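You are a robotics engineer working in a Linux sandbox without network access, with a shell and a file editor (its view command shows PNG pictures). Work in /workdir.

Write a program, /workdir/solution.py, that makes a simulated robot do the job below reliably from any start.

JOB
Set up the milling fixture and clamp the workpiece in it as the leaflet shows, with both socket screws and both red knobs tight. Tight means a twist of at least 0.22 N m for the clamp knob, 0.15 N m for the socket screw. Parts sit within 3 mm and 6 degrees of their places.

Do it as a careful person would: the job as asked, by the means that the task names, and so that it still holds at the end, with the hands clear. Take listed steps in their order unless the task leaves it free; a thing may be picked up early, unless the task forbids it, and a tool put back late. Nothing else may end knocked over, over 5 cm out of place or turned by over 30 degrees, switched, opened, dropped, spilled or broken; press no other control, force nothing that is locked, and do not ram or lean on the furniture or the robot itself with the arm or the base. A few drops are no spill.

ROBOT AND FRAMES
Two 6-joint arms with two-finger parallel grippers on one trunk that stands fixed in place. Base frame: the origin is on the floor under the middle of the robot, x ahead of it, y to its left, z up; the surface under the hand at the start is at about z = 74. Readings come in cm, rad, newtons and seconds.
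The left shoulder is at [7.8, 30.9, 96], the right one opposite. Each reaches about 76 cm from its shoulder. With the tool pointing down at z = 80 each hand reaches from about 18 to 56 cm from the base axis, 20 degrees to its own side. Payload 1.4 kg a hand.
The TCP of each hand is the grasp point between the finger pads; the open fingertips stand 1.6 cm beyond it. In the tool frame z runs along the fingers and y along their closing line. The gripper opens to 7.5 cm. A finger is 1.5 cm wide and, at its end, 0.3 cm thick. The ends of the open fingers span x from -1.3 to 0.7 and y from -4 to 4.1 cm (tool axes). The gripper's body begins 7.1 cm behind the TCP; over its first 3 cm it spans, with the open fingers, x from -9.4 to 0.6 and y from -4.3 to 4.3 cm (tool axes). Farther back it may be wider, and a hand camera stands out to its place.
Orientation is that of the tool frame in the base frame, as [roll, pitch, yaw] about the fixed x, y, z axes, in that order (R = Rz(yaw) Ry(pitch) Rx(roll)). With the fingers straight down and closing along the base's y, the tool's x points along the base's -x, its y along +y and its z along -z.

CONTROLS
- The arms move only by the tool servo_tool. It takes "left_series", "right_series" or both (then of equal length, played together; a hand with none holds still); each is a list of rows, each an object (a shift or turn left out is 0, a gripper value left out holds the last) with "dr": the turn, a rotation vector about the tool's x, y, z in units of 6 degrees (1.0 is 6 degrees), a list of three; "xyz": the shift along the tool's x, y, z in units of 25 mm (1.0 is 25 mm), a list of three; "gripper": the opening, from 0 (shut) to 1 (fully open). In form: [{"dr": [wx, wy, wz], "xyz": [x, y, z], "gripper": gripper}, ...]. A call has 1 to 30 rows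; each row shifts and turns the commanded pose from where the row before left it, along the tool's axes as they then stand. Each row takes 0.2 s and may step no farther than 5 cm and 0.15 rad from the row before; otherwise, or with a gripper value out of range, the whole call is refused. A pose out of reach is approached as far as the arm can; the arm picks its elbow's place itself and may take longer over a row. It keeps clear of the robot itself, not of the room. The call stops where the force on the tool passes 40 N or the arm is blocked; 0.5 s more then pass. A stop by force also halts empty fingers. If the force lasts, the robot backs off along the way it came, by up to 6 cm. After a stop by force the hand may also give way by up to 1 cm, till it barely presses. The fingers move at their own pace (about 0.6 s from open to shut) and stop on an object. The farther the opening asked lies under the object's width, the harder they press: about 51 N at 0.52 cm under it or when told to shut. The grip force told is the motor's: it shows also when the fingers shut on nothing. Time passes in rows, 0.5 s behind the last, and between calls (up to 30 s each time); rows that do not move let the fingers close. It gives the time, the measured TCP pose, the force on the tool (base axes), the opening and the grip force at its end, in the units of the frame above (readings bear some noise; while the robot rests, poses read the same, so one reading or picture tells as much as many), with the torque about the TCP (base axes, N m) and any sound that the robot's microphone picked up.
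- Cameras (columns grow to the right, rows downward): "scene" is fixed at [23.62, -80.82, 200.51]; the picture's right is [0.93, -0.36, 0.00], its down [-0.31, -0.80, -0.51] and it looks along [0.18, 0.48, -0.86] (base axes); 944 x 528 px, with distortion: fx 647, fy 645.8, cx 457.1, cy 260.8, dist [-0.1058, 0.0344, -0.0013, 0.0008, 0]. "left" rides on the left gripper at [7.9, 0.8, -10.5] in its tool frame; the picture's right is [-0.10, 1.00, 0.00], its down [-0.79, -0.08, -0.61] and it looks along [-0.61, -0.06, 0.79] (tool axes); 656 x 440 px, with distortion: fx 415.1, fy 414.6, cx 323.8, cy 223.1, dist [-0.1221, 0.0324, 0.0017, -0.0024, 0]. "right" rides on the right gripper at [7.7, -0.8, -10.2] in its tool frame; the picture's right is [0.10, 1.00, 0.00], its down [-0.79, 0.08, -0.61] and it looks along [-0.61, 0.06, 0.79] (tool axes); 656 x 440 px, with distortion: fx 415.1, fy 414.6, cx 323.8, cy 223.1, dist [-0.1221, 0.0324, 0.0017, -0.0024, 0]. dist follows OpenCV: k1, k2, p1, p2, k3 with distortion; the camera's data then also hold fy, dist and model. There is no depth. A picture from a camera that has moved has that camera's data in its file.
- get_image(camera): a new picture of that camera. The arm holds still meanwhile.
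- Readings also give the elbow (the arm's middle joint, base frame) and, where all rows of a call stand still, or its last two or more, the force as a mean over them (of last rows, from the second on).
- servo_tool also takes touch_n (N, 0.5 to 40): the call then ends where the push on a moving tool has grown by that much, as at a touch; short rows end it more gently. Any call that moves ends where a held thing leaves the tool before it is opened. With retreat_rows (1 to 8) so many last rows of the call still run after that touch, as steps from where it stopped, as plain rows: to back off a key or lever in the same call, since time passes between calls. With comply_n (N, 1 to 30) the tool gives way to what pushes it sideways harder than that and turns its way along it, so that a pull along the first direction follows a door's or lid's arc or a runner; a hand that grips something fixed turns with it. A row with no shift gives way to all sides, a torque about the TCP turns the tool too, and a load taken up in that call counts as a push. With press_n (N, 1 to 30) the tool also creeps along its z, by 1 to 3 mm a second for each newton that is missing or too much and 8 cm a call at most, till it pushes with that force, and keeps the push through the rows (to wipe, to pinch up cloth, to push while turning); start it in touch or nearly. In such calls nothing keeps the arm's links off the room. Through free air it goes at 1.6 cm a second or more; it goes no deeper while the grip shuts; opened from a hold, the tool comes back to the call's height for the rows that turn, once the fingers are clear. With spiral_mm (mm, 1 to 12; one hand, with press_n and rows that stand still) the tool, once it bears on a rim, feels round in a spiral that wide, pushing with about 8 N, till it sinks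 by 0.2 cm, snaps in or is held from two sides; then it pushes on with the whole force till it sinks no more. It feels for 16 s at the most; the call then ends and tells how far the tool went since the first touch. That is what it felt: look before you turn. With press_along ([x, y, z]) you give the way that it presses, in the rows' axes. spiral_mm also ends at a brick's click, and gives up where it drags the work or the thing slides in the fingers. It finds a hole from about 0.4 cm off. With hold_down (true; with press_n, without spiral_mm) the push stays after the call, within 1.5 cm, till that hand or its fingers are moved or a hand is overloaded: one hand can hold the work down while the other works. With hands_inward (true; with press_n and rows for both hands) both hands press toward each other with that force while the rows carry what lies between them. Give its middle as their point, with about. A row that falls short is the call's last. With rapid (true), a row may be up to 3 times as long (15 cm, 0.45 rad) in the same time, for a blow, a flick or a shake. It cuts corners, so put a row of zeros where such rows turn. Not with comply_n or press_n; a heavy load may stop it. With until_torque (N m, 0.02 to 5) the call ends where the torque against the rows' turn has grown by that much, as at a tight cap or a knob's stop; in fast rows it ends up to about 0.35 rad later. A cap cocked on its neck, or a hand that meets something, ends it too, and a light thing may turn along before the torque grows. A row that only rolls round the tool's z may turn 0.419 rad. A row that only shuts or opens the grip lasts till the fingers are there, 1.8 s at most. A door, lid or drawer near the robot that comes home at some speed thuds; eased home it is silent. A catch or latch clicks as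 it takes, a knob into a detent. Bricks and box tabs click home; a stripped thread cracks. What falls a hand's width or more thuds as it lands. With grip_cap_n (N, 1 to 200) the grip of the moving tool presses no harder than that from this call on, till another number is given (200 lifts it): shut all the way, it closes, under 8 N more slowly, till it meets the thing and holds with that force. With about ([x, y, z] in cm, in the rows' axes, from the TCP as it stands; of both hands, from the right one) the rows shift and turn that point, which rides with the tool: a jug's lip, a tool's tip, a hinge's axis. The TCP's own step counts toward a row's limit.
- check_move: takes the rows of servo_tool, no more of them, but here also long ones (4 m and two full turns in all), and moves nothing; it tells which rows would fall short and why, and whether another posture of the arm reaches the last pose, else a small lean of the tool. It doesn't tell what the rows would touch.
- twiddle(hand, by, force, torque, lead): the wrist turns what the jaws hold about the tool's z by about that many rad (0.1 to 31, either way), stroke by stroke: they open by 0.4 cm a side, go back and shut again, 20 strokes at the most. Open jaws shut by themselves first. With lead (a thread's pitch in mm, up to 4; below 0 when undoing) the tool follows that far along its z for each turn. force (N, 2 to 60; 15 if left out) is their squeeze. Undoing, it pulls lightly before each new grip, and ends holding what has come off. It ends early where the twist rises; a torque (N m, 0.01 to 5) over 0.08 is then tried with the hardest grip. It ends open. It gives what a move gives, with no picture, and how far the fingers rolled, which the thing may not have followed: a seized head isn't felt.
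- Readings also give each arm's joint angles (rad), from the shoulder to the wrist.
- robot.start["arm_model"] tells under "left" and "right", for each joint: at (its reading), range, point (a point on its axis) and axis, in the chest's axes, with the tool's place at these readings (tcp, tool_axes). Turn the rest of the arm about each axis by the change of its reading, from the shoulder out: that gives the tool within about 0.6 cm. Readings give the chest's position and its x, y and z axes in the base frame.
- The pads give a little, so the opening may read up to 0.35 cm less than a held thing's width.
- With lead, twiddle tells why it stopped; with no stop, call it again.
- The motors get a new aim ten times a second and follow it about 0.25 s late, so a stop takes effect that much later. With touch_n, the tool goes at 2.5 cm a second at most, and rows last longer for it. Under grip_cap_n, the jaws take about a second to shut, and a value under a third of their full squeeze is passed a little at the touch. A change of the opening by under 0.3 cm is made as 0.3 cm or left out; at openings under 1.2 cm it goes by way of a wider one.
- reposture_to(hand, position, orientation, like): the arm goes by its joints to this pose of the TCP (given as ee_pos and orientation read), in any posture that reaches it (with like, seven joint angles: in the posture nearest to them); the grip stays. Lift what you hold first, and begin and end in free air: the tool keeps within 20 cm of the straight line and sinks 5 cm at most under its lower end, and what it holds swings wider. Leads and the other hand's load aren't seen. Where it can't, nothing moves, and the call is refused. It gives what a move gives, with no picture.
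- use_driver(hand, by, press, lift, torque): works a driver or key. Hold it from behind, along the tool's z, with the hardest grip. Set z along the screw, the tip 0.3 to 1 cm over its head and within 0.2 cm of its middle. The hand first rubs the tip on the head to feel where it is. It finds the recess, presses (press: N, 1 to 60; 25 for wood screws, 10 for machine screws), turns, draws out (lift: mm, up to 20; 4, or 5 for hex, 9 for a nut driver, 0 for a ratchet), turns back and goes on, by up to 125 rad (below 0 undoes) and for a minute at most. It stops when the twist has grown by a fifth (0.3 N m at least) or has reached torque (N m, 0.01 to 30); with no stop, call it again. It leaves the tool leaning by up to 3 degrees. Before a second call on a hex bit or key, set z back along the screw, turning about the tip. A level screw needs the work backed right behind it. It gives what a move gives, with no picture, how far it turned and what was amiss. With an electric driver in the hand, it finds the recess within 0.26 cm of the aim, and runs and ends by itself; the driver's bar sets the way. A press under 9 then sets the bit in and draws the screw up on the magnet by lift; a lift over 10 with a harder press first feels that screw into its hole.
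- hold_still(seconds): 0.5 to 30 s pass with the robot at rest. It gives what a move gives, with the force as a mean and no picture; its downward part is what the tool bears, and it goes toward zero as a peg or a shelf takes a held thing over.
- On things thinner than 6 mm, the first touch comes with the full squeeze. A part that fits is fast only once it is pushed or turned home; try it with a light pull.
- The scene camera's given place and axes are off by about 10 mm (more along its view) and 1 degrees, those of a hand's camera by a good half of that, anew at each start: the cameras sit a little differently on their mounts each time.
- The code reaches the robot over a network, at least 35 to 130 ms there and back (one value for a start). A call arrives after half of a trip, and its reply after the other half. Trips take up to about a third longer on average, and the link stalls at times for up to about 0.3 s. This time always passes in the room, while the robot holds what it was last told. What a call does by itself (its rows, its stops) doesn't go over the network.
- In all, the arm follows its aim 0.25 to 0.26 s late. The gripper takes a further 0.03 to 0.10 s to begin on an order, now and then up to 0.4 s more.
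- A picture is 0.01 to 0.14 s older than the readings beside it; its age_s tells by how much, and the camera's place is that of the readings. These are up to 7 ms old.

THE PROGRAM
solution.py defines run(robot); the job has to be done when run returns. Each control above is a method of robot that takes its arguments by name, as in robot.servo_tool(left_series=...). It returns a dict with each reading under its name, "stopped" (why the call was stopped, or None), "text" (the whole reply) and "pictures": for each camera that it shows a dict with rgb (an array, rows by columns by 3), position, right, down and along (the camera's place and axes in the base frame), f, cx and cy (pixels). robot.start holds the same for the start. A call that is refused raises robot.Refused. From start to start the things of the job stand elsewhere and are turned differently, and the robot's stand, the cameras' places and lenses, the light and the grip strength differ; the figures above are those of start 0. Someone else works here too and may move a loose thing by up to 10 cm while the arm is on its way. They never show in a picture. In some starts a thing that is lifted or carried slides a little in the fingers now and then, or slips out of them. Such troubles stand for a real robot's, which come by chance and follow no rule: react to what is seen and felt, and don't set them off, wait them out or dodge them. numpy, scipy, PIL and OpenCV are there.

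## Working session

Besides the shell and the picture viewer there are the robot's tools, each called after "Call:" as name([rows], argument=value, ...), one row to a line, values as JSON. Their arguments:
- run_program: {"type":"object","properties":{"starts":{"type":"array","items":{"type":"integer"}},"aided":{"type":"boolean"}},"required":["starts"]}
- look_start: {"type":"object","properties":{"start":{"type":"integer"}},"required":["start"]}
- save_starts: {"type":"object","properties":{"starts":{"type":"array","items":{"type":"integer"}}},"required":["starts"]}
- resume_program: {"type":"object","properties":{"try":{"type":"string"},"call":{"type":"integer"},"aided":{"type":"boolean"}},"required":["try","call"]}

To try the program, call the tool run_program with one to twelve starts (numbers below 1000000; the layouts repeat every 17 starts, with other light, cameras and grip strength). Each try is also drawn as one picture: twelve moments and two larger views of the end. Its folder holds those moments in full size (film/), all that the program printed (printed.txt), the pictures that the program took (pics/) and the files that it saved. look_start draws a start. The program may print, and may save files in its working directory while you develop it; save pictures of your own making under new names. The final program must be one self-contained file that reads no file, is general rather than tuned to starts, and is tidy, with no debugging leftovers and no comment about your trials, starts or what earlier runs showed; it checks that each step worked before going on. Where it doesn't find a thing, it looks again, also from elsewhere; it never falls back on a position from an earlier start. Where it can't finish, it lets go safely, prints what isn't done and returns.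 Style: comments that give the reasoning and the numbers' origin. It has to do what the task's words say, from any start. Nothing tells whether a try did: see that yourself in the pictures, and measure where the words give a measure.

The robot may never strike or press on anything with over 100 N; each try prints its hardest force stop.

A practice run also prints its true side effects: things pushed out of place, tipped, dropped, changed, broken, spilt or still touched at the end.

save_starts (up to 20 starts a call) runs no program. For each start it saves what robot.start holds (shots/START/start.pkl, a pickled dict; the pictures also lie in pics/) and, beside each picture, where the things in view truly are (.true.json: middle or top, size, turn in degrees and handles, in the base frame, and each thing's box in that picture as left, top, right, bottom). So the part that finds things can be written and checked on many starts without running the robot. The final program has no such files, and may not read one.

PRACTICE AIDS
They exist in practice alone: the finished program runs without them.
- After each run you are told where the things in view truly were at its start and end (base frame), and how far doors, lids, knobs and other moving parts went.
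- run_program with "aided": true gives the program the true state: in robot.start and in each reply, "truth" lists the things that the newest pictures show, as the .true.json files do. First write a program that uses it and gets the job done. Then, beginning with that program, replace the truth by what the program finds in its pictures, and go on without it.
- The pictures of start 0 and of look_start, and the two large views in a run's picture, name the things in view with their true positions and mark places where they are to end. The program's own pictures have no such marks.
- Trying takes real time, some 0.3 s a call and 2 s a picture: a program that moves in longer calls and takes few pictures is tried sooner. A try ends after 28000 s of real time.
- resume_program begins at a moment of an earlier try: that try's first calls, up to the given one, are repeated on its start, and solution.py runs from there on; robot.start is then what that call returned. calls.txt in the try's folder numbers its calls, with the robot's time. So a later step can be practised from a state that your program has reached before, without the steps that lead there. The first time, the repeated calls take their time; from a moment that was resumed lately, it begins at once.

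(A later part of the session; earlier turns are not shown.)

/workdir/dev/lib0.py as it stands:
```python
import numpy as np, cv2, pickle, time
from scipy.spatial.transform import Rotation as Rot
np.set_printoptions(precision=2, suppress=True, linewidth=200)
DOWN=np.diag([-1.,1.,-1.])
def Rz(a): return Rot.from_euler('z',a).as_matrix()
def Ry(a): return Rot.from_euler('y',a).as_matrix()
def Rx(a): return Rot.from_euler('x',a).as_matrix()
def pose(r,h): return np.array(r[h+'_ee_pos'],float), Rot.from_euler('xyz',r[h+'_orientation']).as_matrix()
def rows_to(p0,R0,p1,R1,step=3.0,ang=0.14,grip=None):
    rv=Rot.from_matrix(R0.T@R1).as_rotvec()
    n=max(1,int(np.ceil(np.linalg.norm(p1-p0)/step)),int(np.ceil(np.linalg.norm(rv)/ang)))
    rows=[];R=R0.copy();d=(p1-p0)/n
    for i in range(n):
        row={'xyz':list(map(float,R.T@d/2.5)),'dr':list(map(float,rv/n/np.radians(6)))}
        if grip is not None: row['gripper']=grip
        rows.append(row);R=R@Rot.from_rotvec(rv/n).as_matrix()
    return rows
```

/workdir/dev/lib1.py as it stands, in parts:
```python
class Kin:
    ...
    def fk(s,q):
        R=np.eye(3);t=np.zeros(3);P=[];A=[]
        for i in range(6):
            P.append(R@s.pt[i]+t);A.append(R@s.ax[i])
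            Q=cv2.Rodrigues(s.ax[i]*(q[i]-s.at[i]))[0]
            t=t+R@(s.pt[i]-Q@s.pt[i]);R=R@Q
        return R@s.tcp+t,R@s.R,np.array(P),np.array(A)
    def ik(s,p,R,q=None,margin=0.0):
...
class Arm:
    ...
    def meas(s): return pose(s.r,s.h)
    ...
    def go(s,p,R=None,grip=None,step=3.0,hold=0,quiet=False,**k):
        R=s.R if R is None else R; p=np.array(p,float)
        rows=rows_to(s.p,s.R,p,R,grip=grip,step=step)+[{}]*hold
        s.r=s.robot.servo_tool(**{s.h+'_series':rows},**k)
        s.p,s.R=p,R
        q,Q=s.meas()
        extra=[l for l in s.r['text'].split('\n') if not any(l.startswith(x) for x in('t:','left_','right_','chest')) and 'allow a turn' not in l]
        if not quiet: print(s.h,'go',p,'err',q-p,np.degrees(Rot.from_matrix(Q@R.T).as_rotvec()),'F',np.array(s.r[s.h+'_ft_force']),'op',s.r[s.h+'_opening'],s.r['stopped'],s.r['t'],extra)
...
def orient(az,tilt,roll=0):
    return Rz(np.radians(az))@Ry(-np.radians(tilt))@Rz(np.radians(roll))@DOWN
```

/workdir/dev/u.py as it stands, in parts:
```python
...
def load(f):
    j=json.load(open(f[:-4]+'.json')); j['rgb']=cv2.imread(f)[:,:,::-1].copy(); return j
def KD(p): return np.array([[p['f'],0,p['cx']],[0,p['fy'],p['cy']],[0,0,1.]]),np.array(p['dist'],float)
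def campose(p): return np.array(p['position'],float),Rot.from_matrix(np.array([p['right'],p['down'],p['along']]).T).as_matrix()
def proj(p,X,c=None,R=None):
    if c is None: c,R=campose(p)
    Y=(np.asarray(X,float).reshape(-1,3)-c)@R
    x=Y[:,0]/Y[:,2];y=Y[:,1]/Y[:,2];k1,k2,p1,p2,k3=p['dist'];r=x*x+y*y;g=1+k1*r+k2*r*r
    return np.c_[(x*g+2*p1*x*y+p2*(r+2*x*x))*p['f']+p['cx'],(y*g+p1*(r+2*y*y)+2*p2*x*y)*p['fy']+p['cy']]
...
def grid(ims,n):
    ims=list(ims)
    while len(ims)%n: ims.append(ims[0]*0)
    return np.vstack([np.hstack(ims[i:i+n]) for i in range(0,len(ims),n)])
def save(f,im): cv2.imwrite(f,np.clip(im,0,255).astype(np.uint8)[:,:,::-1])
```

```bash
cd /workdir; python3 -c "import matplotlib; print(matplotlib.__version__)"; cat > dev/an1.py <<'EOF'
import sys
exec(open('dev/lib0.py').read());exec(open('dev/lib1.py').read())
for s in (0,1):
  m,chest,log=pickle.load(open(f'runs/004_start{s}/log.pkl','rb'))
  for h in ('right','left'):
    kin=Kin(m[h],np.array(chest))
    L=[l for l in log if l['h']==h]
    E=[]
    for l in L:
        q=np.array(l['r'][h+'_joint angles'])[kin.k]; p,R,_,_=kin.fk(q); pm,Rm=pose(l['r'],h)
        E.append(np.r_[p-pm,np.degrees(Rot.from_matrix(R@Rm.T).as_rotvec())]); l['q']=kin.ik(pm,Rm,q)[0]
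    print(s,h,'fk err',np.mean(E,0),np.std(E,0))
    if s==0 and h=='right':
      for b in (0,145):
        for j in range(6):
            S=[l for l in L[b:b+145] if l['tag']==j]
            print(j,np.round([1000*(l['q'][j]-l['qc'][j]) for l in S]).astype(int))
    else:
      for b in (0,145):
        print([ (int(1000*(L[b+1+24*j+5]['q'][j]-L[b+1+24*j+5]['qc'][j])),int(1000*(L[b+1+24*j+17]['q'][j]-L[b+1+24*j+17]['qc'][j]))) for j in range(6)])
EOF
python3 dev/an1.py
```

```text
0 right fk err [-0.01 -0.   -0.02  0.01  0.01  0.  ] [0.03 0.03 0.03 0.04 0.06 0.06]
0 [-8 -8 -7 -8 -5 -7 -2  1  5  8  6  5  6  5  7  5  6  5  0 -3 -7 -8 -8 -9]
1 [-25 -28 -29 -30 -25 -28 -22 -16 -11  -5   1   8  13  19  24  30  36  38  32  27  21  15   9   3]
2 [  4  -2  -7 -12 -14 -19 -12  -6   0   5  10  18  11  16  10  15  13  13   6   0  -5 -11 -12 -17]
3 [ -8 -16 -20 -22 -23 -23  -4  11  26  21  22  30  19  32  33  29  35  32   9  -4 -19 -27 -25 -21]
4 [-11 -21 -23 -23 -22 -20  -6   7  12  15  15  15  16  19  13  15  15  18   2 -10 -16 -20 -24 -27]
5 [-12 -17 -23 -16 -22 -19  -1  11  12  13  14  15  14  14  14  14  13  14  -1 -16 -19 -21 -18 -16]
0 [ -1  -4  -8 -13 -15 -17 -11  -7  -4   0  -2  -2  -1  -5  -4  -3  -1  -1  -7 -10 -15 -17 -16 -14]
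1 [  9   3  -2  -8 -14 -20 -14  -8  -2   4   9  16  21  26  28  17  23  27  21  16  10   4  -2  -8]
2 [ -9 -11 -16 -17 -18 -13  -6   0   7  11  18  14  18  23  19  24  17  22  16  10   4  -2  -7 -14]
3 [-28 -22 -22 -26 -26 -19  -5   9  21  24  23  24  23  23  27  23  19  23   6  -7 -20 -27 -31 -29]
4 [-16 -25 -22 -24 -22 -20  -5   8  16  13  20  14  19  14  20  14  19  13  -2 -14 -23 -18 -25 -16]
5 [-19 -25 -23 -25 -21 -20  -4   7   7   7   7   7   7   6   6   6   5   5 -10 -25 -22 -24 -25 -25]
0 left fk err [-0.01  0.02 -0.01  0.   -0.02  0.02] [0.03 0.03 0.03 0.05 0.07 0.06]
[(-6, 10), (-30, 37), (-13, 8), (-19, 24), (-24, 17), (-20, 13)]
[(-7, 9), (-16, 29), (-18, 16), (-26, 26), (-17, 19), (-20, 13)]
1 right fk err [ 0.01 -0.01 -0.01 -0.    0.01 -0.02] [0.03 0.03 0.02 0.05 0.06 0.06]
[(-6, 9), (-26, 38), (-13, 8), (-17, 24), (-20, 14), (-22, 15)]
[(-12, 4), (-18, 29), (-19, 14), (-21, 23), (-18, 16), (-20, 10)]
1 left fk err [ 0.02  0.01 -0.02  0.01 -0.    0.01] [0.02 0.03 0.03 0.05 0.07 0.06]
[(-8, 8), (-31, 37), (-17, 18), (-21, 26), (-17, 17), (-20, 15)]
[(-12, 3), (-17, 28), (-21, 18), (-22, 28), (-20, 22), (-26, 12)]Traceback (most recent call last):
  File "<string>", line 1, in <module>
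    import matplotlib; print(matplotlib.__version__)
    ^^^^^^^^^^^^^^^^^
ModuleNotFoundError: No module named 'matplotlib'
```

```bash
cd /workdir; cat >> dev/lib1.py <<'EOF'
def qpath(a,qs,grips=None,**k):
    rows=[]
    for i,q in enumerate(qs):
        p,R,_,_=a.kin.fk(q)
        row={'xyz':list(map(float,a.R.T@(p-a.p)/2.5)),'dr':list(map(float,Rot.from_matrix(a.R.T@R).as_rotvec()/np.radians(6)))}
        if grips is not None and grips[i] is not None: row['gripper']=grips[i]
        rows.append(row);a.p,a.R=p,R
    a.r=a.robot.servo_tool(**{a.h+'_series':rows},**k)
    return a.qm()
def qm(a):
    return a.kin.ik(*a.meas(),a.q())[0]
Arm.qm=qm
EOF
cat dev/lib0.py dev/lib1.py > solution.py; cat >> solution.py <<'EOF'
def run(robot):
    rng=np.random.default_rng(0)
    a=Arm(robot,'right');h='right'
    a.go([35,-25,96],orient(0,15),hold=2)
    p,R=np.array([50,-12,88.]),orient(20,30)
    a.go(p,R,hold=2)
    t0=time.time()
    a.r=robot.reposture_to(hand=h,position=list(p),orientation=list(Rot.from_matrix(R).as_euler('xyz')))
    print(a.r['text'][:2000]); print(time.time()-t0)
    q0,e=a.kin.ik(a.p,a.R,a.q())
    D=np.array([7,32,14,23,18,17])*1e-3
    def rep(tag,E,t0):
        E=np.array(E); print(tag,'mean',E.mean(0).round(1),'sd',E.std(0).round(1),'real s',round(time.time()-t0,1))
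    def err(q,qt): return np.r_[1000*(q-qt),10*(a.kin.fk(q)[0]-a.kin.fk(qt)[0])]
    for back,n in ((.02,1),(.02,2),(.02,4),(.04,2),(.04,4),(.01,3)):
        for sg in (1,-1):
            E=[];t0=time.time()
            for i in range(8):
                qt=q0+rng.normal(size=6)*.003
                qb=qt-sg*(back+D); qe=qt+sg*D
                qc=a.kin.ik(a.p,a.R,q0)[0]
                q=qpath(a,[(qc+qb)/2,qb,qb,qt-sg*back+sg*D*.8]+[qe-sg*back*(1-(k+1)/n) for k in range(n)]+[qe])
                E.append(err(q,qt))
            rep(('appr',back,n,sg),E,t0)
    for n,a0,a1,hold in ((12,1.8,.8,1),(24,1.8,.8,1),(24,2.5,.8,1),(12,1.6,.8,2)):
        E=[];t0=time.time()
        for i in range(8):
            qt=q0+rng.normal(size=6)*.008
            try: q=qpath(a,[qt]+[qt+D*np.array([1,1,1,1,1,1])*(-1)**k*x for k,x in enumerate(np.linspace(a0,a1,n)) for _ in range(hold)]+[qt])
            except robot.Refused as ex: print(ex); return
            E.append(err(q,qt))
        rep(('degauss',n,a0,a1,hold),E,t0)
EOF
sed -i 's/qt+D\*np.array(\[1,1,1,1,1,1\])/qt+D*np.array([1,1,1,1,1,1])/; s/+\[qt\])$/+[qt],rapid=True)/' solution.py; grep -n rapid solution.py
```

```text
98:            try: q=qpath(a,[qt]+[qt+D*np.array([1,1,1,1,1,1])*(-1)**k*x for k,x in enumerate(np.linspace(a0,a1,n)) for _ in range(hold)]+[qt],rapid=True)
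```

Call:
run_program(starts=[0])

```text
start 0: the program ran to its end; ended at 372 s after 131 calls; force stops 0; side effects: none; picture: runs/005_start0/film.png
truly, at the start (base frame, cm): rest button middle [56.0, 19.0, 75.2], turned -86.0 degrees; rest button middle [43.6, 13.3, 75.2], turned -178.0 degrees; shoulder pin middle [61.1, 23.4, 75.9], turned 106.0 degrees; shoulder pin middle [54.6, 13.0, 75.9], turned 173.0 degrees; heel post middle [32.3, 36.0, 76.1], turned 127.0 degrees; heel post middle [37.0, 10.3, 76.1], turned -26.0 degrees; tooling ball middle [62.5, 30.4, 76.1], turned -54.0 degrees; aluminum workpiece middle [62.9, 9.9, 74.9], turned -131.0 degrees; strap clamp middle [31.6, -9.9, 74.6], turned 115.0 degrees; thick washer middle [56.5, -53.5, 74.4], turned 152.0 degrees; strap clamp middle [34.8, -43.7, 74.6], turned 113.0 degrees; thick washer middle [65.0, -24.8, 74.4], turned -133.0 degrees; setting block middle [46.4, -30.0, 74.8], turned 67.0 degrees; clamp knob middle [36.5, -22.0, 75.2], turned 49.0 degrees; clamp knob middle [44.1, -41.9, 75.2], turned -138.0 degrees; socket screw middle [37.9, -29.4, 74.5], turned -153.0 degrees
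truly, at the end (base frame, cm): rest button middle [56.0, 19.0, 75.2], turned -86.0 degrees; rest button middle [43.6, 13.3, 75.2], turned -178.0 degrees; shoulder pin middle [61.1, 23.4, 75.9], turned 106.0 degrees; shoulder pin middle [54.6, 13.0, 75.9], turned 173.0 degrees; heel post middle [32.3, 36.0, 76.1], turned 127.0 degrees; heel post middle [37.0, 10.3, 76.1], turned -26.0 degrees; tooling ball middle [62.5, 30.4, 76.1], turned -54.0 degrees; aluminum workpiece middle [62.9, 9.9, 74.9], turned -131.0 degrees; strap clamp middle [31.6, -9.9, 74.6], turned 115.0 degrees; thick washer middle [56.5, -53.5, 74.4], turned 152.0 degrees; strap clamp middle [34.8, -43.7, 74.6], turned 113.0 degrees; thick washer middle [65.0, -24.8, 74.4], turned -133.0 degrees; setting block middle [46.4, -30.0, 74.8], turned 67.0 degrees; clamp knob middle [36.5, -22.0, 75.2], turned 49.0 degrees; clamp knob middle [44.1, -41.9, 75.2], turned -138.0 degrees; socket screw middle [37.9, -29.4, 74.5], turned -153.0 degrees
.435]
left_elbow: [10.42, 32.09, 122.22]
right_ee_pos: [49.17, -12.56, 88.21]
right_orientation: [3.14, 0.501, -2.812]
right_ft_force: [-2.1, -0.2, 0.3]
right_wrist_torque: [0.01, 0.0, -0.04]
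right_opening: 7.5
right_grasp_force: 0.1
right_joint angles: [0.389, 0.508, 0.0, 1.611, 0.522, 1.597, 0.052]
right_elbow: [19.7, -24.41, 119.11]
chest position: [-0.01, -0.0, 95.99]
chest axes: [[1.0, 0.0, 0.0], [0.0, 1.0, 0.0], [0.0, 0.0, 1.0]]
0.3441317081451416
('appr', 0.02, 1, 1) mean [ 4.   9.8  4.9 -2.4  1.8  3.5 -2.3  0.9 -5.8] sd [2.2 3.8 5.  4.9 2.3 3.1 0.8 1.1 1.3] real s 6.8
('appr', 0.02, 1, -1) mean [-3.  -3.6  8.6 -1.1 -0.9 -4.6 -1.4 -2.2 -1. ] sd [2.6 3.1 4.5 3.3 1.9 2.5 0.8 1.1 1.1] real s 7.2
('appr', 0.02, 2, 1) mean [ 2.2  7.2  2.8  1.1  2.7  3.8 -1.9  0.1 -4.2] sd [1.6 2.1 4.1 4.6 1.6 1.9 0.7 0.7 0.8] real s 7.7
('appr', 0.02, 2, -1) mean [-3.2 -2.4  9.4 -1.2 -1.9 -5.9 -1.7 -2.3 -1.8] sd [1.6 2.4 5.2 2.7 1.  1.4 0.9 0.8 1. ] real s 7.1
('appr', 0.02, 4, 1) mean [ 0.8  5.9  0.1  1.8  3.2  4.8 -0.9 -0.3 -2.8] sd [1.3 1.6 1.1 1.4 2.2 2.1 0.5 0.4 0.8] real s 8.9
('appr', 0.02, 4, -1) mean [-0.6  1.9  7.6 -0.1 -2.6 -7.1 -2.2 -1.1 -3.3] sd [2.3 2.  2.9 1.5 2.2 2.1 0.8 0.9 0.6] real s 8.3
('appr', 0.04, 2, 1) mean [ 3.9  7.2  6.2  0.2  3.3  4.  -2.9  0.4 -5.3] sd [1.9 3.4 5.6 5.1 2.3 3.3 0.9 1.  1.1] real s 7.4
('appr', 0.04, 2, -1) mean [-1.5 -4.7  5.4 -2.   0.2 -5.3 -0.4 -1.2  0.6] sd [2.2 2.3 4.6 3.3 1.8 1.3 0.5 0.9 1.3] real s 7.2
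('appr', 0.04, 4, 1) mean [ 1.2  5.4 -0.7  4.   2.7  5.1 -1.2 -0.1 -2.6] sd [0.8 2.8 4.7 3.6 1.7 1.6 0.7 0.4 0.9] real s 8.6
('appr', 0.04, 4, -1) mean [-0.1 -1.6  8.2  0.9 -0.7 -5.8 -2.4 -1.2 -2. ] sd [1.6 1.9 4.8 3.9 1.7 1.7 0.8 0.6 0.8] real s 8.7
('appr', 0.01, 3, 1) mean [ 0.6  2.1  7.2  1.   1.9  4.5 -2.5 -0.9 -3.3] sd [1.9 2.6 4.4 4.3 2.2 1.5 0.7 0.9 0.8] real s 8.0
('appr', 0.01, 3, -1) mean [-0.7  1.6  6.   0.8 -1.6 -4.1 -1.9 -1.1 -2.7] sd [1.2 2.3 2.8 2.8 1.6 2.2 0.8 0.6 0.6] real s 8.7
('degauss', 12, 1.8, 0.8, 1) mean [-0.8  4.6  5.3  1.5  1.2 -2.1 -1.9 -1.5 -3.9] sd [1.9 3.9 4.6 3.  4.7 1.9 1.2 1.4 1.4] real s 13.1
('degauss', 24, 1.8, 0.8, 1) mean [-0.4  3.3  2.4  4.   1.3 -2.6 -1.6 -1.2 -2.6] sd [1.4 4.3 4.  5.9 1.6 2.7 1.3 1.  2. ] real s 21.7
('degauss', 24, 2.5, 0.8, 1) mean [ 0.7 -5.1  7.1 -0.2  2.2 -2.9 -1.6 -0.8  0.1] sd [2.8 6.3 9.3 4.5 2.6 3.6 2.  0.8 2.9] real s 21.2
('degauss', 12, 1.6, 0.8, 2) mean [-0.6  1.2  8.3 -5.4 -0.6 -3.7 -1.2 -0.9 -2.8] sd [1.9 3.1 3.  2.4 2.2 2.1 0.9 0.4 1.2] real s 20.8
```

```bash
cd /workdir; cat dev/lib0.py dev/lib1.py > solution.py; cat >> solution.py <<'EOF'
def run(robot):
    rng=np.random.default_rng(1)
    s0=robot.start['left_ee_pos'][1]
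    C=np.array([46.8,-5 if s0>42 else 5,76.]) if s0>15 else np.array([51.8,-5,76.])
    log=[]
    for h,sg in (('right',-1),('left',1)):
        a=Arm(robot,h)
        o=Arm(robot,'left') if h=='right' else None
        if o: o.go([28,42,97],orient(0,10),quiet=True); ol=o
        else: a=ol
        a.go([32,sg*35,96],orient(0,15),hold=2,quiet=True)
        def rec(tag):
            pic=a.pic(); log.append(dict(h=h,tag=tag,p=a.p,R=a.R,pic=pic,r={k:v for k,v in a.r.items() if k!='pictures'}))
        a.go([36,sg*45,92],orient(sg*20,10),hold=2,quiet=True)
        for g in (1,.75,.5,.25,.1,0):
            a.go(a.p,a.R,grip=g,hold=4,quiet=True); rec('grip')
        a.go([36,sg*25,96],orient(0,20),grip=1,quiet=True)
        az0=np.degrees(np.arctan2(C[1]-sg*30,C[0]-6))
        n=0
        while n<36:
            R=orient(az0+rng.uniform(-35,35),rng.uniform(-5,40),rng.uniform(-70,70))
            d=R@np.array([-np.sin(.38),0,np.cos(.38)])
            cam=C-d*rng.uniform(24,36)
            p=cam-R@np.array([7.8,0,-10.3])
            if p[2]<86 or cam[2]<90 or p[2]>104: continue
            q,e=a.kin.ik(p,R,a.q(),margin=.15)
            if e>.05 or q[2]<.4: continue
            qc=a.kin.ik(a.p,a.R,a.q())[0]
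            m=int(np.abs(q-qc).max()/.06)+2
            if m>28: continue
            path=[qc+(q-qc)*(k+1)/m for k in range(m)]
            if min(a.kin.fk(x)[0][2] for x in path)<85.5: continue
            try: qpath(a,path+[q],rapid=True)
            except robot.Refused as ex: print(ex); return
            rec('plate'); n+=1
            if n%4==0:
                dq=np.sign(q-qc)*np.array([7,32,14,23,18,17])*1e-3
                qpath(a,[q+dq*.8+np.sign(dq)*.01*k for k in (1,2,3)]+[q+dq*.8+np.sign(dq)*.03]+[q+np.sign(dq)*.03-dq*2*k/4-np.sign(dq)*.03*k/4 for k in (1,2,3,4)]+[q-2*dq],rapid=True); rec('back')
        a.go([30,sg*25,100],orient(0,20),quiet=True)
        a.go([28,sg*42,97],orient(0,10),quiet=True)
    for l in log: l['pic']={k:v for k,v in l['pic'].items() if k!='rgb'}
    pickle.dump((robot.start['arm_model'],robot.start['chest position'],log),open('log.pkl','wb'))
EOF
python3 -c "
import pickle
for s in (0,1,6): print(pickle.load(open(f'shots/{s}/start.pkl','rb'))['left_ee_pos'])"
```

```text
[28.06, 42.99, 98.54]
[29.37, 15.45, 98.81]
[25.42, 9.34, 101.87]
```

Call:
run_program(starts=[0,1,6])

```text
start 0: the program ran to its end; ended at 382 s after 215 calls; force stops 0; side effects: none; picture: runs/006_start0/film.png
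truly, at the start (base frame, cm): rest button middle [56.0, 19.0, 75.2], turned -86.0 degrees; rest button middle [43.6, 13.3, 75.2], turned -178.0 degrees; shoulder pin middle [61.1, 23.4, 75.9], turned 106.0 degrees; shoulder pin middle [54.6, 13.0, 75.9], turned 173.0 degrees; heel post middle [32.3, 36.0, 76.1], turned 127.0 degrees; heel post middle [37.0, 10.3, 76.1], turned -26.0 degrees; tooling ball middle [62.5, 30.4, 76.1], turned -54.0 degrees; aluminum workpiece middle [62.9, 9.9, 74.9], turned -131.0 degrees; strap clamp middle [31.6, -9.9, 74.6], turned 115.0 degrees; thick washer middle [56.5, -53.5, 74.4], turned 152.0 degrees; strap clamp middle [34.8, -43.7, 74.6], turned 113.0 degrees; thick washer middle [65.0, -24.8, 74.4], turned -133.0 degrees; setting block middle [46.4, -30.0, 74.8], turned 67.0 degrees; clamp knob middle [36.5, -22.0, 75.2], turned 49.0 degrees; clamp knob middle [44.1, -41.9, 75.2], turned -138.0 degrees; socket screw middle [37.9, -29.4, 74.5], turned -153.0 degrees
truly, at the end (base frame, cm): rest button middle [56.0, 19.0, 75.2], turned -86.0 degrees; rest button middle [43.6, 13.3, 75.2], turned -178.0 degrees; shoulder pin middle [61.1, 23.4, 75.9], turned 106.0 degrees; shoulder pin middle [54.6, 13.0, 75.9], turned 173.0 degrees; heel post middle [32.3, 36.0, 76.1], turned 127.0 degrees; heel post middle [37.0, 10.3, 76.1], turned -26.0 degrees; tooling ball middle [62.5, 30.4, 76.1], turned -54.0 degrees; aluminum workpiece middle [62.9, 9.9, 74.9], turned -131.0 degrees; strap clamp middle [31.6, -9.9, 74.6], turned 115.0 degrees; thick washer middle [56.5, -53.5, 74.4], turned 152.0 degrees; strap clamp middle [34.8, -43.7, 74.6], turned 113.0 degrees; thick washer middle [65.0, -24.8, 74.4], turned -133.0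 degrees; setting block middle [46.4, -30.0, 74.8], turned 67.0 degrees; clamp knob middle [36.5, -22.0, 75.2], turned 49.0 degrees; clamp knob middle [44.1, -41.9, 75.2], turned -138.0 degrees; socket screw middle [37.9, -29.4, 74.5], turned -153.0 degrees

start 1: the program ran to its end; ended at 396 s after 215 calls; force stops 0; side effects: none; picture: runs/006_start1/film.png
truly, at the start (base frame, cm): rest button middle [48.1, 43.6, 75.2], turned 163.0 degrees; rest button middle [50.8, 52.1, 75.2], turned -52.0 degrees; shoulder pin middle [59.6, 23.9, 75.9], turned -45.0 degrees; shoulder pin middle [36.4, 21.4, 75.9], turned -6.0 degrees; heel post middle [53.1, 33.4, 76.1], turned -62.0 degrees; heel post middle [32.5, 18.8, 76.1], turned 40.0 degrees; tooling ball middle [59.8, 10.3, 76.1], turned -5.0 degrees; aluminum workpiece middle [68.4, 36.7, 74.9], turned -128.0 degrees; strap clamp middle [35.1, 0.0, 74.6], turned -11.0 degrees; thick washer middle [47.4, -29.9, 74.4], turned -118.0 degrees; strap clamp middle [41.4, -13.0, 74.6], turned 136.0 degrees; thick washer middle [47.0, -36.1, 74.4], turned -166.0 degrees; setting block middle [39.5, 9.6, 74.8], turned -101.0 degrees; clamp knob middle [31.3, -29.1, 75.2], turned -1.0 degrees; clamp knob middle [36.8, -23.2, 75.2], turned 19.0 degrees; socket screw middle [68.0, -35.8, 74.5], turned -28.0 degrees
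truly, at the end (base frame, cm): rest button middle [48.1, 43.6, 75.2], turned 163.0 degrees; shoulder pin middle [59.6, 23.9, 75.9], turned -45.0 degrees; shoulder pin middle [36.4, 21.4, 75.9], turned -6.0 degrees; heel post middle [53.1, 33.4, 76.1], turned -62.0 degrees; heel post middle [32.5, 18.8, 76.1], turned 40.0 degrees; tooling ball middle [59.8, 10.3, 76.1], turned -5.0 degrees; aluminum workpiece middle [68.4, 36.7, 74.9], turned -128.0 degrees; strap clamp middle [35.1, 0.0, 74.6], turned -11.0 degrees; thick washer middle [47.4, -29.9, 74.4], turned -118.0 degrees; strap clamp middle [41.4, -13.0, 74.6], turned 136.0 degrees; thick washer middle [47.0, -36.1, 74.4], turned -166.0 degrees; setting block middle [39.5, 9.6, 74.8], turned -101.0 degrees; clamp knob middle [31.3, -29.1, 75.2], turned -1.0 degrees; clamp knob middle [36.8, -23.2, 75.2], turned 19.0 degrees; socket screw middle [68.0, -35.8, 74.5], turned -28.0 degrees; socket screw middle [64.2, -24.1, 74.5], turned 47.0 degrees

start 6: the program ran to its end; ended at 395 s after 215 calls; force stops 0; side effects: none; picture: runs/006_start6/film.png
truly, at the start (base frame, cm): rest button middle [52.3, 26.7, 75.2], turned -98.0 degrees; rest button middle [34.6, 35.2, 75.2], turned -111.0 degrees; shoulder pin middle [58.7, 26.7, 75.9], turned 33.0 degrees; shoulder pin middle [40.2, -0.6, 75.9], turned -42.0 degrees; heel post middle [63.6, 5.0, 74.8], turned 85.0 degrees; heel post middle [57.4, 36.3, 76.1], turned 25.0 degrees; tooling ball middle [36.7, 29.4, 76.1], turned 116.0 degrees; aluminum workpiece middle [67.6, 14.1, 74.9], turned 172.0 degrees; strap clamp middle [40.7, -44.0, 74.6], turned -12.0 degrees; thick washer middle [42.5, -23.3, 74.4], turned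 142.0 degrees; strap clamp middle [34.6, -10.9, 74.6], turned 76.0 degrees; thick washer middle [49.5, -46.2, 74.4], turned -63.0 degrees; setting block middle [72.4, -33.7, 74.8], turned 35.0 degrees; clamp knob middle [42.1, -10.7, 75.2], turned -9.0 degrees; clamp knob middle [39.1, -30.9, 75.2], turned 108.0 degrees; socket screw middle [49.9, -23.9, 74.5], turned -88.0 degrees
truly, at the end (base frame, cm): rest button middle [52.3, 26.7, 75.2], turned -98.0 degrees; rest button middle [34.6, 35.2, 75.2], turned -111.0 degrees; shoulder pin middle [58.7, 26.7, 75.9], turned 33.0 degrees; shoulder pin middle [40.2, -0.6, 75.9], turned -42.0 degrees; heel post middle [63.6, 5.0, 74.8], turned 85.0 degrees; heel post middle [57.4, 36.3, 76.1], turned 25.0 degrees; aluminum workpiece middle [67.6, 14.1, 74.9], turned 172.0 degrees; strap clamp middle [40.7, -44.0, 74.6], turned -12.0 degrees; thick washer middle [42.5, -23.3, 74.4], turned 142.0 degrees; strap clamp middle [34.6, -10.9, 74.6], turned 76.0 degrees; thick washer middle [49.5, -46.2, 74.4], turned -63.0 degrees; setting block middle [72.4, -33.7, 74.8], turned 35.0 degrees; clamp knob middle [42.1, -10.7, 75.2], turned -9.0 degrees; clamp knob middle [39.1, -30.9, 75.2], turned 108.0 degrees; socket screw middle [49.9, -23.9, 74.5], turned -88.0 degrees; socket screw middle [71.6, -42.2, 74.5], turned 79.0 degrees
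```

```bash
cd /workdir; df -h . | tail -1; python3 -c "
import sys; sys.path.insert(0,'dev')
from u import *
ims=[]
for s in (0,1,6):
  for h in ('right','left'):
    fs=sorted(glob.glob(f'runs/006_start{s}/pics/*{h}.png'))[1:]
    ims+= [load(f)['rgb'] for f in ([fs[0],fs[3],fs[5]] if h=='right' else [fs[10],fs[20],fs[30]])]
ims=[cv2.resize(i,None,fx=.75,fy=.75,interpolation=cv2.INTER_AREA) for i in ims]
save('v/a.png',grid(ims[:16],4))
"
```

```text
/dev/vda        252G  1.6G   80G   2% /
```

View /workdir/v/a.png

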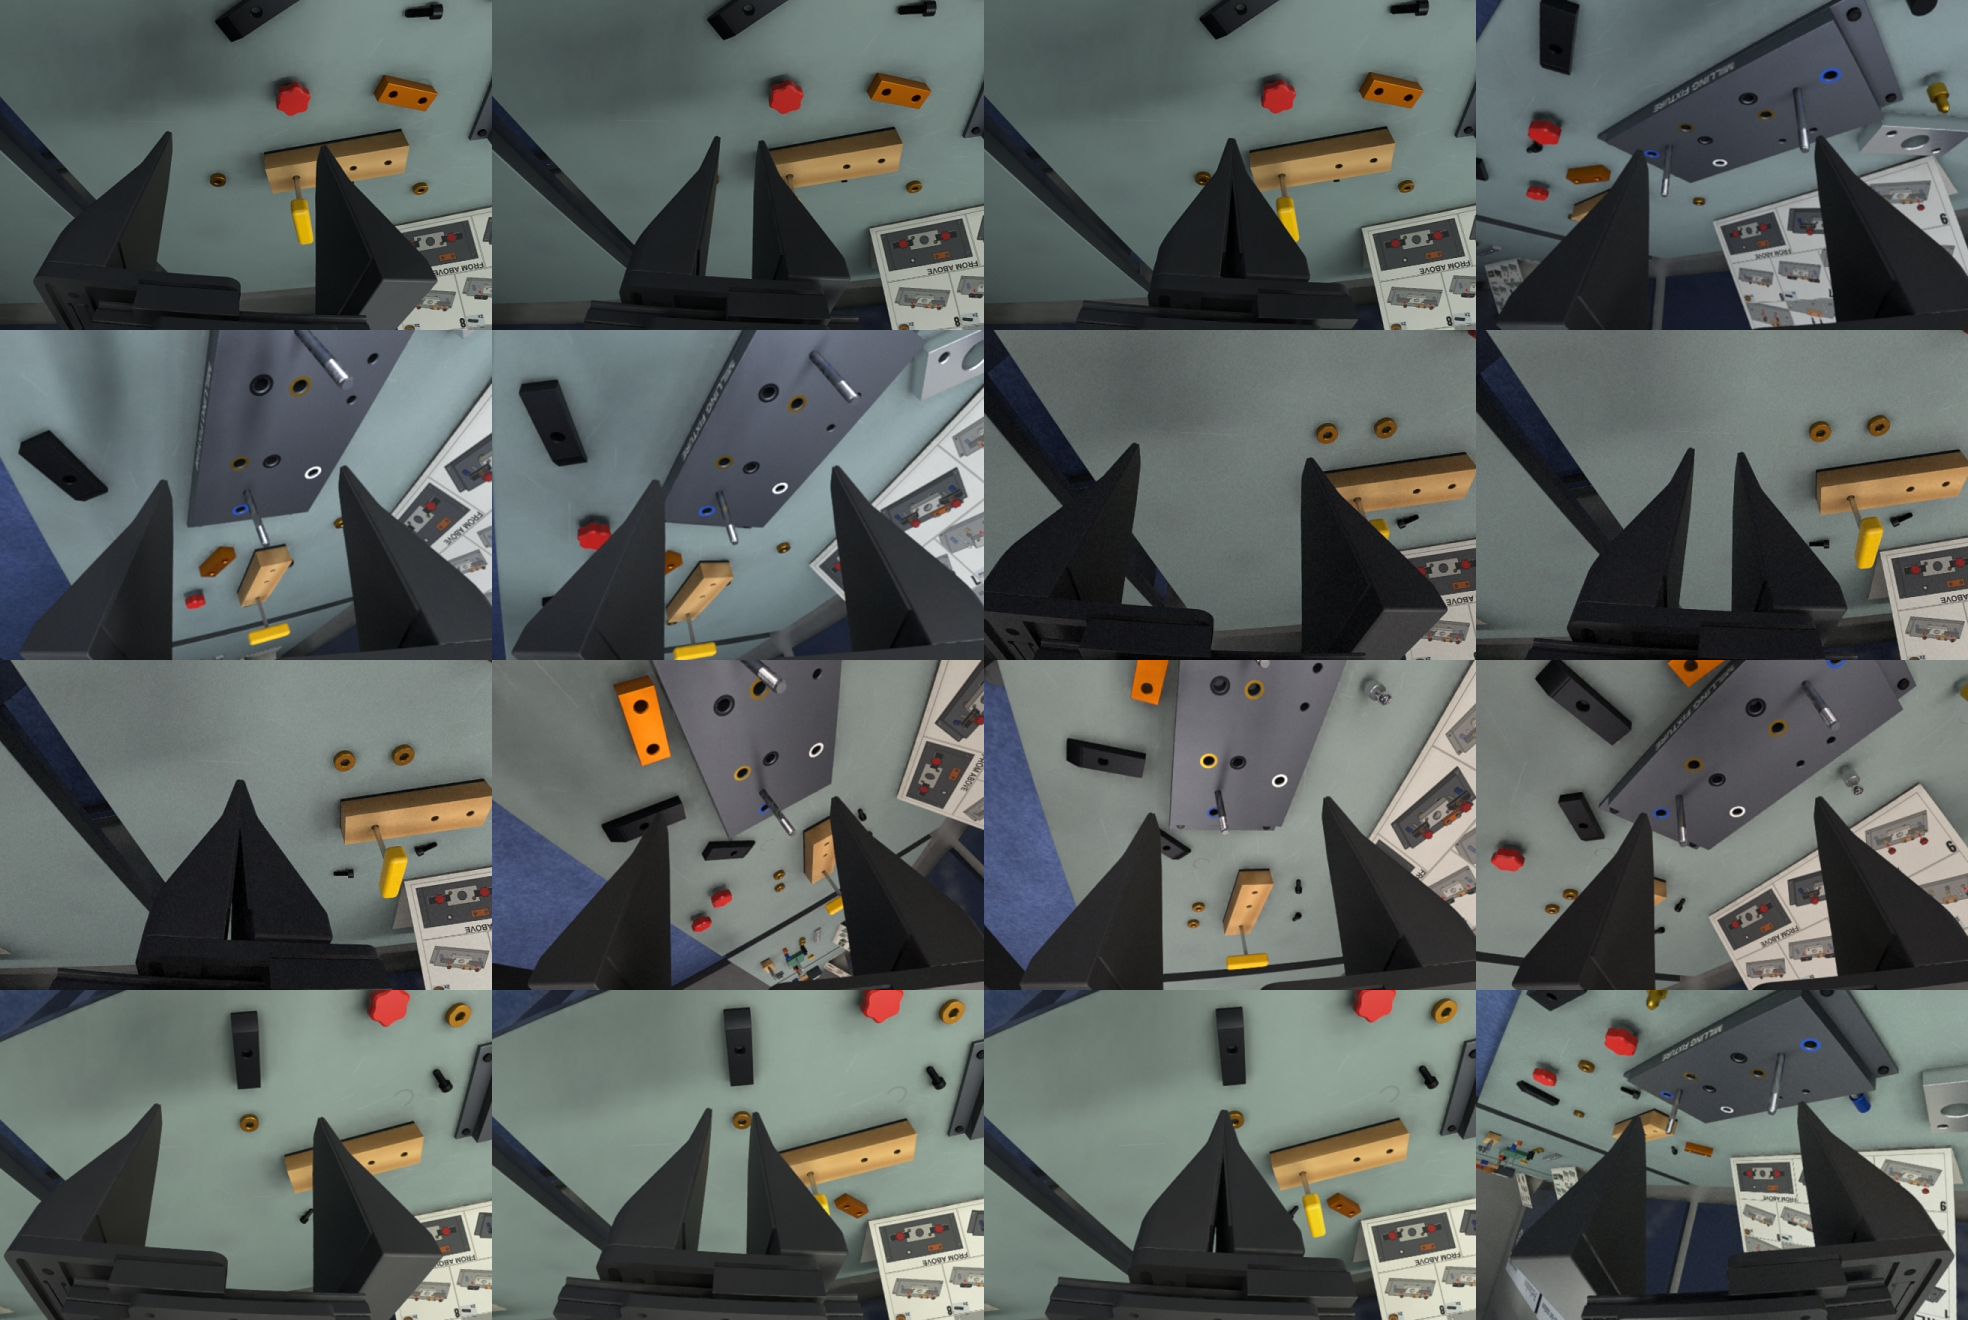

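```bash
cd /workdir; python3 -c "
import sys; sys.path.insert(0,'dev')
from u import *
fs=sorted(glob.glob('runs/003_start0/pics/*right.png'))
def c(im,x,y,w,h,s): return cv2.resize(im[::-1,::-1][y:y+h,x:x+w],None,fx=s,fy=s,interpolation=cv2.INTER_CUBIC)
a=load(fs[-1])['rgb'];b=load(fs[-2])['rgb']
o=np.hstack([c(a,160,195,260,190,4),c(b,10,115,230,190,4)])
save('v/a.png',255*(o/255)**.75)
"
```

```text
(no output)
```

View /workdir/v/a.png

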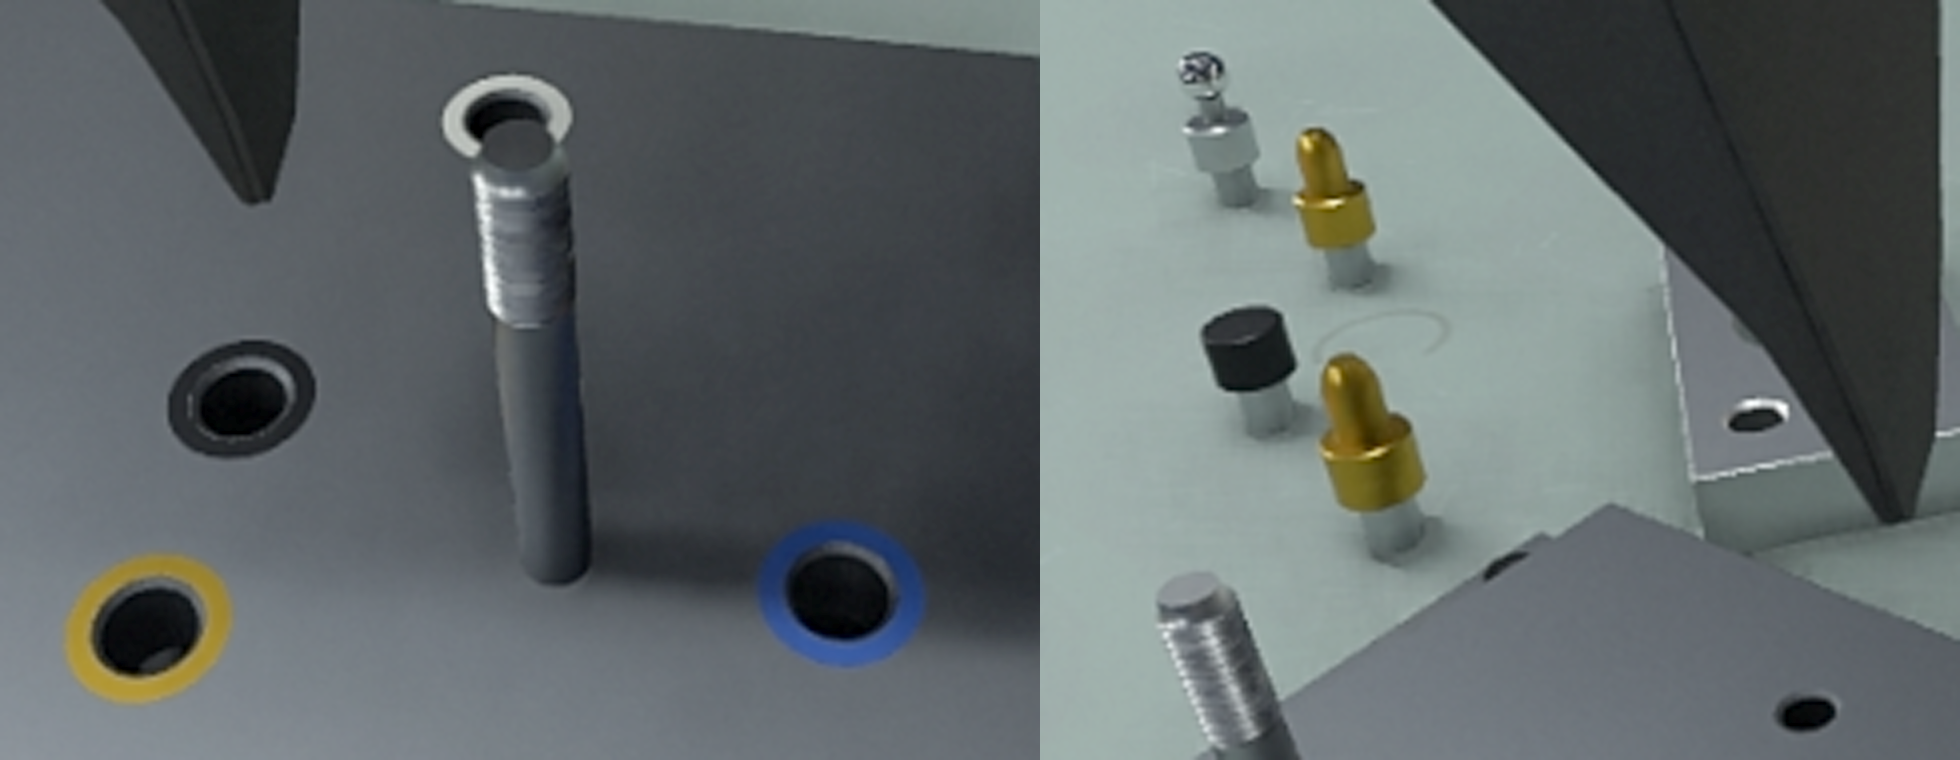

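```bash
cd /workdir
cat > dev/pl.py <<'EOF'
import sys; sys.path.insert(0,'/workdir/dev')
from u import *
import itertools
H=np.array([[0,10.8],[0,-10.8],[1.5,3.8],[-1.5,-3.8],[-1.5,3.8],[1.5,-3.8],[6.6,-5.7],[6.6,6.4],[6.6,2.8]])
def blobs(im):
    g=cv2.GaussianBlur(im.max(2),(0,0),.8).astype(np.float32)
    bg=cv2.morphologyEx(g,cv2.MORPH_CLOSE,np.ones((35,35),np.uint8))
    m=((g+6)<.5*(bg+6)).astype(np.uint8)
    n,L,S,C=cv2.connectedComponentsWithStats(m)
    return np.array([C[i] for i in range(1,n) if 12<S[i,4]<1200 and S[i,4]>.45*S[i,2]*S[i,3]]).reshape(-1,2)
def rays(p,U,R):
    K,D=KD(p); x=cv2.undistortPoints(np.asarray(U,float).reshape(-1,1,2),K,D).reshape(-1,2)
    d=np.c_[x,np.ones(len(x))]; return (d/np.linalg.norm(d,axis=1)[:,None])@R.T
def coarse(p,C):
    c,R=campose(p);B=blobs(p['rgb']);X=np.c_[H,np.zeros(9)]+C
    if len(B)<5: return
    b=rays(p,B,R); m=X-c; m/=np.linalg.norm(m,axis=1)[:,None]
    best=(0,)
    for i in range(9):
        for j in range(len(B)):
            if m[i]@b[j]<np.cos(.2): continue
            for roll in (-.06,0,.06):
                Q=Rot.from_rotvec(m[i]*roll).as_matrix()@Rot.from_rotvec(np.cross(b[j],m[i])).as_matrix()
                d=np.linalg.norm((b@Q.T)[None]-m[:,None],axis=2)
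                sc=np.exp(-(d.min(1)/.015)**2).sum()
                if sc>best[0]: best=(sc,Q,d)
    if best[0]<3: return
    _,Q,d=best; R=Q@R
    for th in (.03,.02,.01):
        ok=d.min(1)<th; U=B[d.argmin(1)[ok]]
        if ok.sum()<5: return
        v=least_squares(lambda v:np.r_[(proj(p,X[ok],c+v[:3],Rot.from_rotvec(v[3:]).as_matrix()@R)-U).ravel(),v[:3]*.3],np.zeros(6),loss='soft_l1').x
        c=c+v[:3];R=Rot.from_rotvec(v[3:]).as_matrix()@R
        b=rays(p,B,R); m=X-c; m/=np.linalg.norm(m,axis=1)[:,None]; d=np.linalg.norm(b[None]-m[:,None],axis=2)
    return c,R
POL=np.array([[-.6,-.2,.8],[-.6,-.2,.8],[.6,.3,-.75],[.6,.3,-.75],[-.58]*3,[-.58]*3,[.58]*3])
def model(g):
    Hh=g[:18].reshape(9,2); r=g[18]; x0,x1,y0,y1=g[19:23]
    a=np.arange(24)*np.pi/12; X=[];T=[];P=[];I=[]
    for i in range(7):
        X.append(np.c_[Hh[i,0]+r*np.cos(a),Hh[i,1]+r*np.sin(a),0*a]);T.append(np.c_[-np.sin(a),np.cos(a),0*a]);P+= [POL[i]]*24;I+=[i]*24
    cs=np.array([[x0,y0,0],[x1,y0,0],[x1,y1,0],[x0,y1,0]])
    for k in range(4):
        t=np.linspace(.03,.97,30)[:,None];A,B=cs[k],cs[(k+1)%4]
        X.append(A+(B-A)*t);T.append(np.tile((B-A)/np.linalg.norm(B-A),(30,1)));P+=[[0,0,0]]*30;I+=[10+k]*30
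    return np.vstack(X),np.vstack(T),np.array(P),np.array(I)
def search(p,img,X,T,P,c,R,reach):
    U=proj(p,X,c,R);t=proj(p,X+.01*T,c,R)-U;t/=np.linalg.norm(t,axis=1)[:,None];n=np.c_[t[:,1],-t[:,0]]
    s=np.arange(-reach-1,reach+1.01,.5);M=(U[:,None]+s[None,:,None]*n[:,None]).astype(np.float32)
    pr=sum(cv2.remap(img,M[...,0]+k*t[:,:1].astype(np.float32),M[...,1]+k*t[:,1:].astype(np.float32),cv2.INTER_LINEAR) for k in (-1,0,1))/3
    g=pr[:,2:]-pr[:,:-2]
    sc=np.where(np.abs(P).sum(1)[:,None]>0,np.einsum('ijk,ik->ij',g,P),np.linalg.norm(g,axis=2))
    k=sc[:,1:-1].argmax(1)+1;i=np.arange(len(k));a,b,cc=sc[i,k-1],sc[i,k],sc[i,k+1]
    off=s[k+1]+.5*np.clip(.5*(a-cc)/np.minimum(a-2*b+cc,-1e-6),-1,1)
    ok=(b>4)&(b>=a)&(b>=cc)&(U[:,0]>5)&(U[:,0]<650)&(U[:,1]>5)&(U[:,1]<435)&((X-c)@R[:,2]>3)
    return U+off[:,None]*n,n,ok,b
def refine(p,C,c,R,g):
    img=cv2.GaussianBlur(p['rgb'].astype(np.float32),(0,0),.7)
    X,T,P,I=model(g);X=X+C
    T=T*np.sign(1)
    for reach in (5,3,2):
        U,n,ok,b=search(p,img,X,-T,-P,c,R,reach)
        f=lambda v:((proj(p,X[ok],c+v[:3],Rot.from_rotvec(v[3:]).as_matrix()@R)-U[ok])*n[ok]).sum(1)
        r=least_squares(f,np.zeros(6),loss='cauchy',f_scale=reach*.2);v=r.x
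        c=c+v[:3];R=Rot.from_rotvec(v[3:]).as_matrix()@R
    return c,R,U,n,ok,r.fun
if __name__=='__main__':
    g=np.r_[H.ravel(),1.0,-5,9,-13,13]
    D=[]
    for s,C in ((0,[46.7,-5,76]),(1,[46.7,5,76]),(6,[51.7,-5,76])):
        C=np.array(C,float)
        m,chest,log=pickle.load(open(f'runs/006_start{s}/log.pkl','rb'))
        fs=[f for f in sorted(glob.glob(f'runs/006_start{s}/pics/*.png')) if '/000_' not in f]
        for f,l in zip(fs,log):
            if l['tag']=='grip': continue
            p=load(f); x=coarse(p,C)
            if x is None: continue
            c,R,U,n,ok,res=refine(p,C,*x,g)
            D.append(dict(s=s,f=f,l=l,C=C,c=c,R=R,good=(np.abs(res)<.6).sum()))
        print(s,[d['good'] for d in D if d['s']==s].__len__(), np.array([d['good'] for d in D if d['s']==s]))
    pickle.dump(D,open('dev/D.pkl','wb'))
    ims=[]
    for d in D[::40][:6]:
        p=load(d['f']);im=p['rgb'].copy()
        for u in proj(p,model(g)[0]+d['C'],d['c'],d['R']): cv2.circle(im,tuple(np.round(u).astype(int)),0,(255,0,0),1)
        ims.append(im)
    save('v/a.png',grid(ims,3))
EOF
time python3 dev/pl.py
```

```text
0 88 [168  81 154  99  97 109 115 135 121 121 120 107 149  70 121 124 151  92 130 138  88  86 152  83  86  93 118  99 122 126 104 123 132 156 154 143 128 164 135 134 124 118  87 138 138 142 119 123 145
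 142 116 111  91 105 111  83 108 146 103 100 146 107 101 105 110 119 129 107 109  91 116  85 159 147 104  91 139  91  93 103 105  88 142 150 103 118 112  79]
1 90 [150  80 147  97 102  97 118 101 129 142 108 140  64 118 127  83  80  99  89  90 117 100 124 154 152 131 116 161 126 123 100  83 121 123 125 104 131 131 111 115 102 114 110  81 122 138 106 157 104
 101  91 123  91 114 123 100 124 133  88  74 106 103 111 103  94 165 171  80  99  98 142  90 102  94  89 143  85  95  98  89 134  85 137 120 127 126 126 113 159 150]
6 89 [158  87 140  86  91 111 130 101 153 152 129 145  84 123 122  86 132  86 122 120 138 117  92 144 154 134 107  90 104 100  99 116 122 116 118 154 109 155 111 107 126  91 126 153 145  88  86 116 149
 158 168  71  83 135 137 152  74 123 128 120 135 102  92  97 114  90  90 131 116 115 104 100 103 112 106  95  90 116 115 122 107 113 123 114 146  98 166  88  87]
real	0m17.386s
user	0m16.831s
sys	0m0.664s
```

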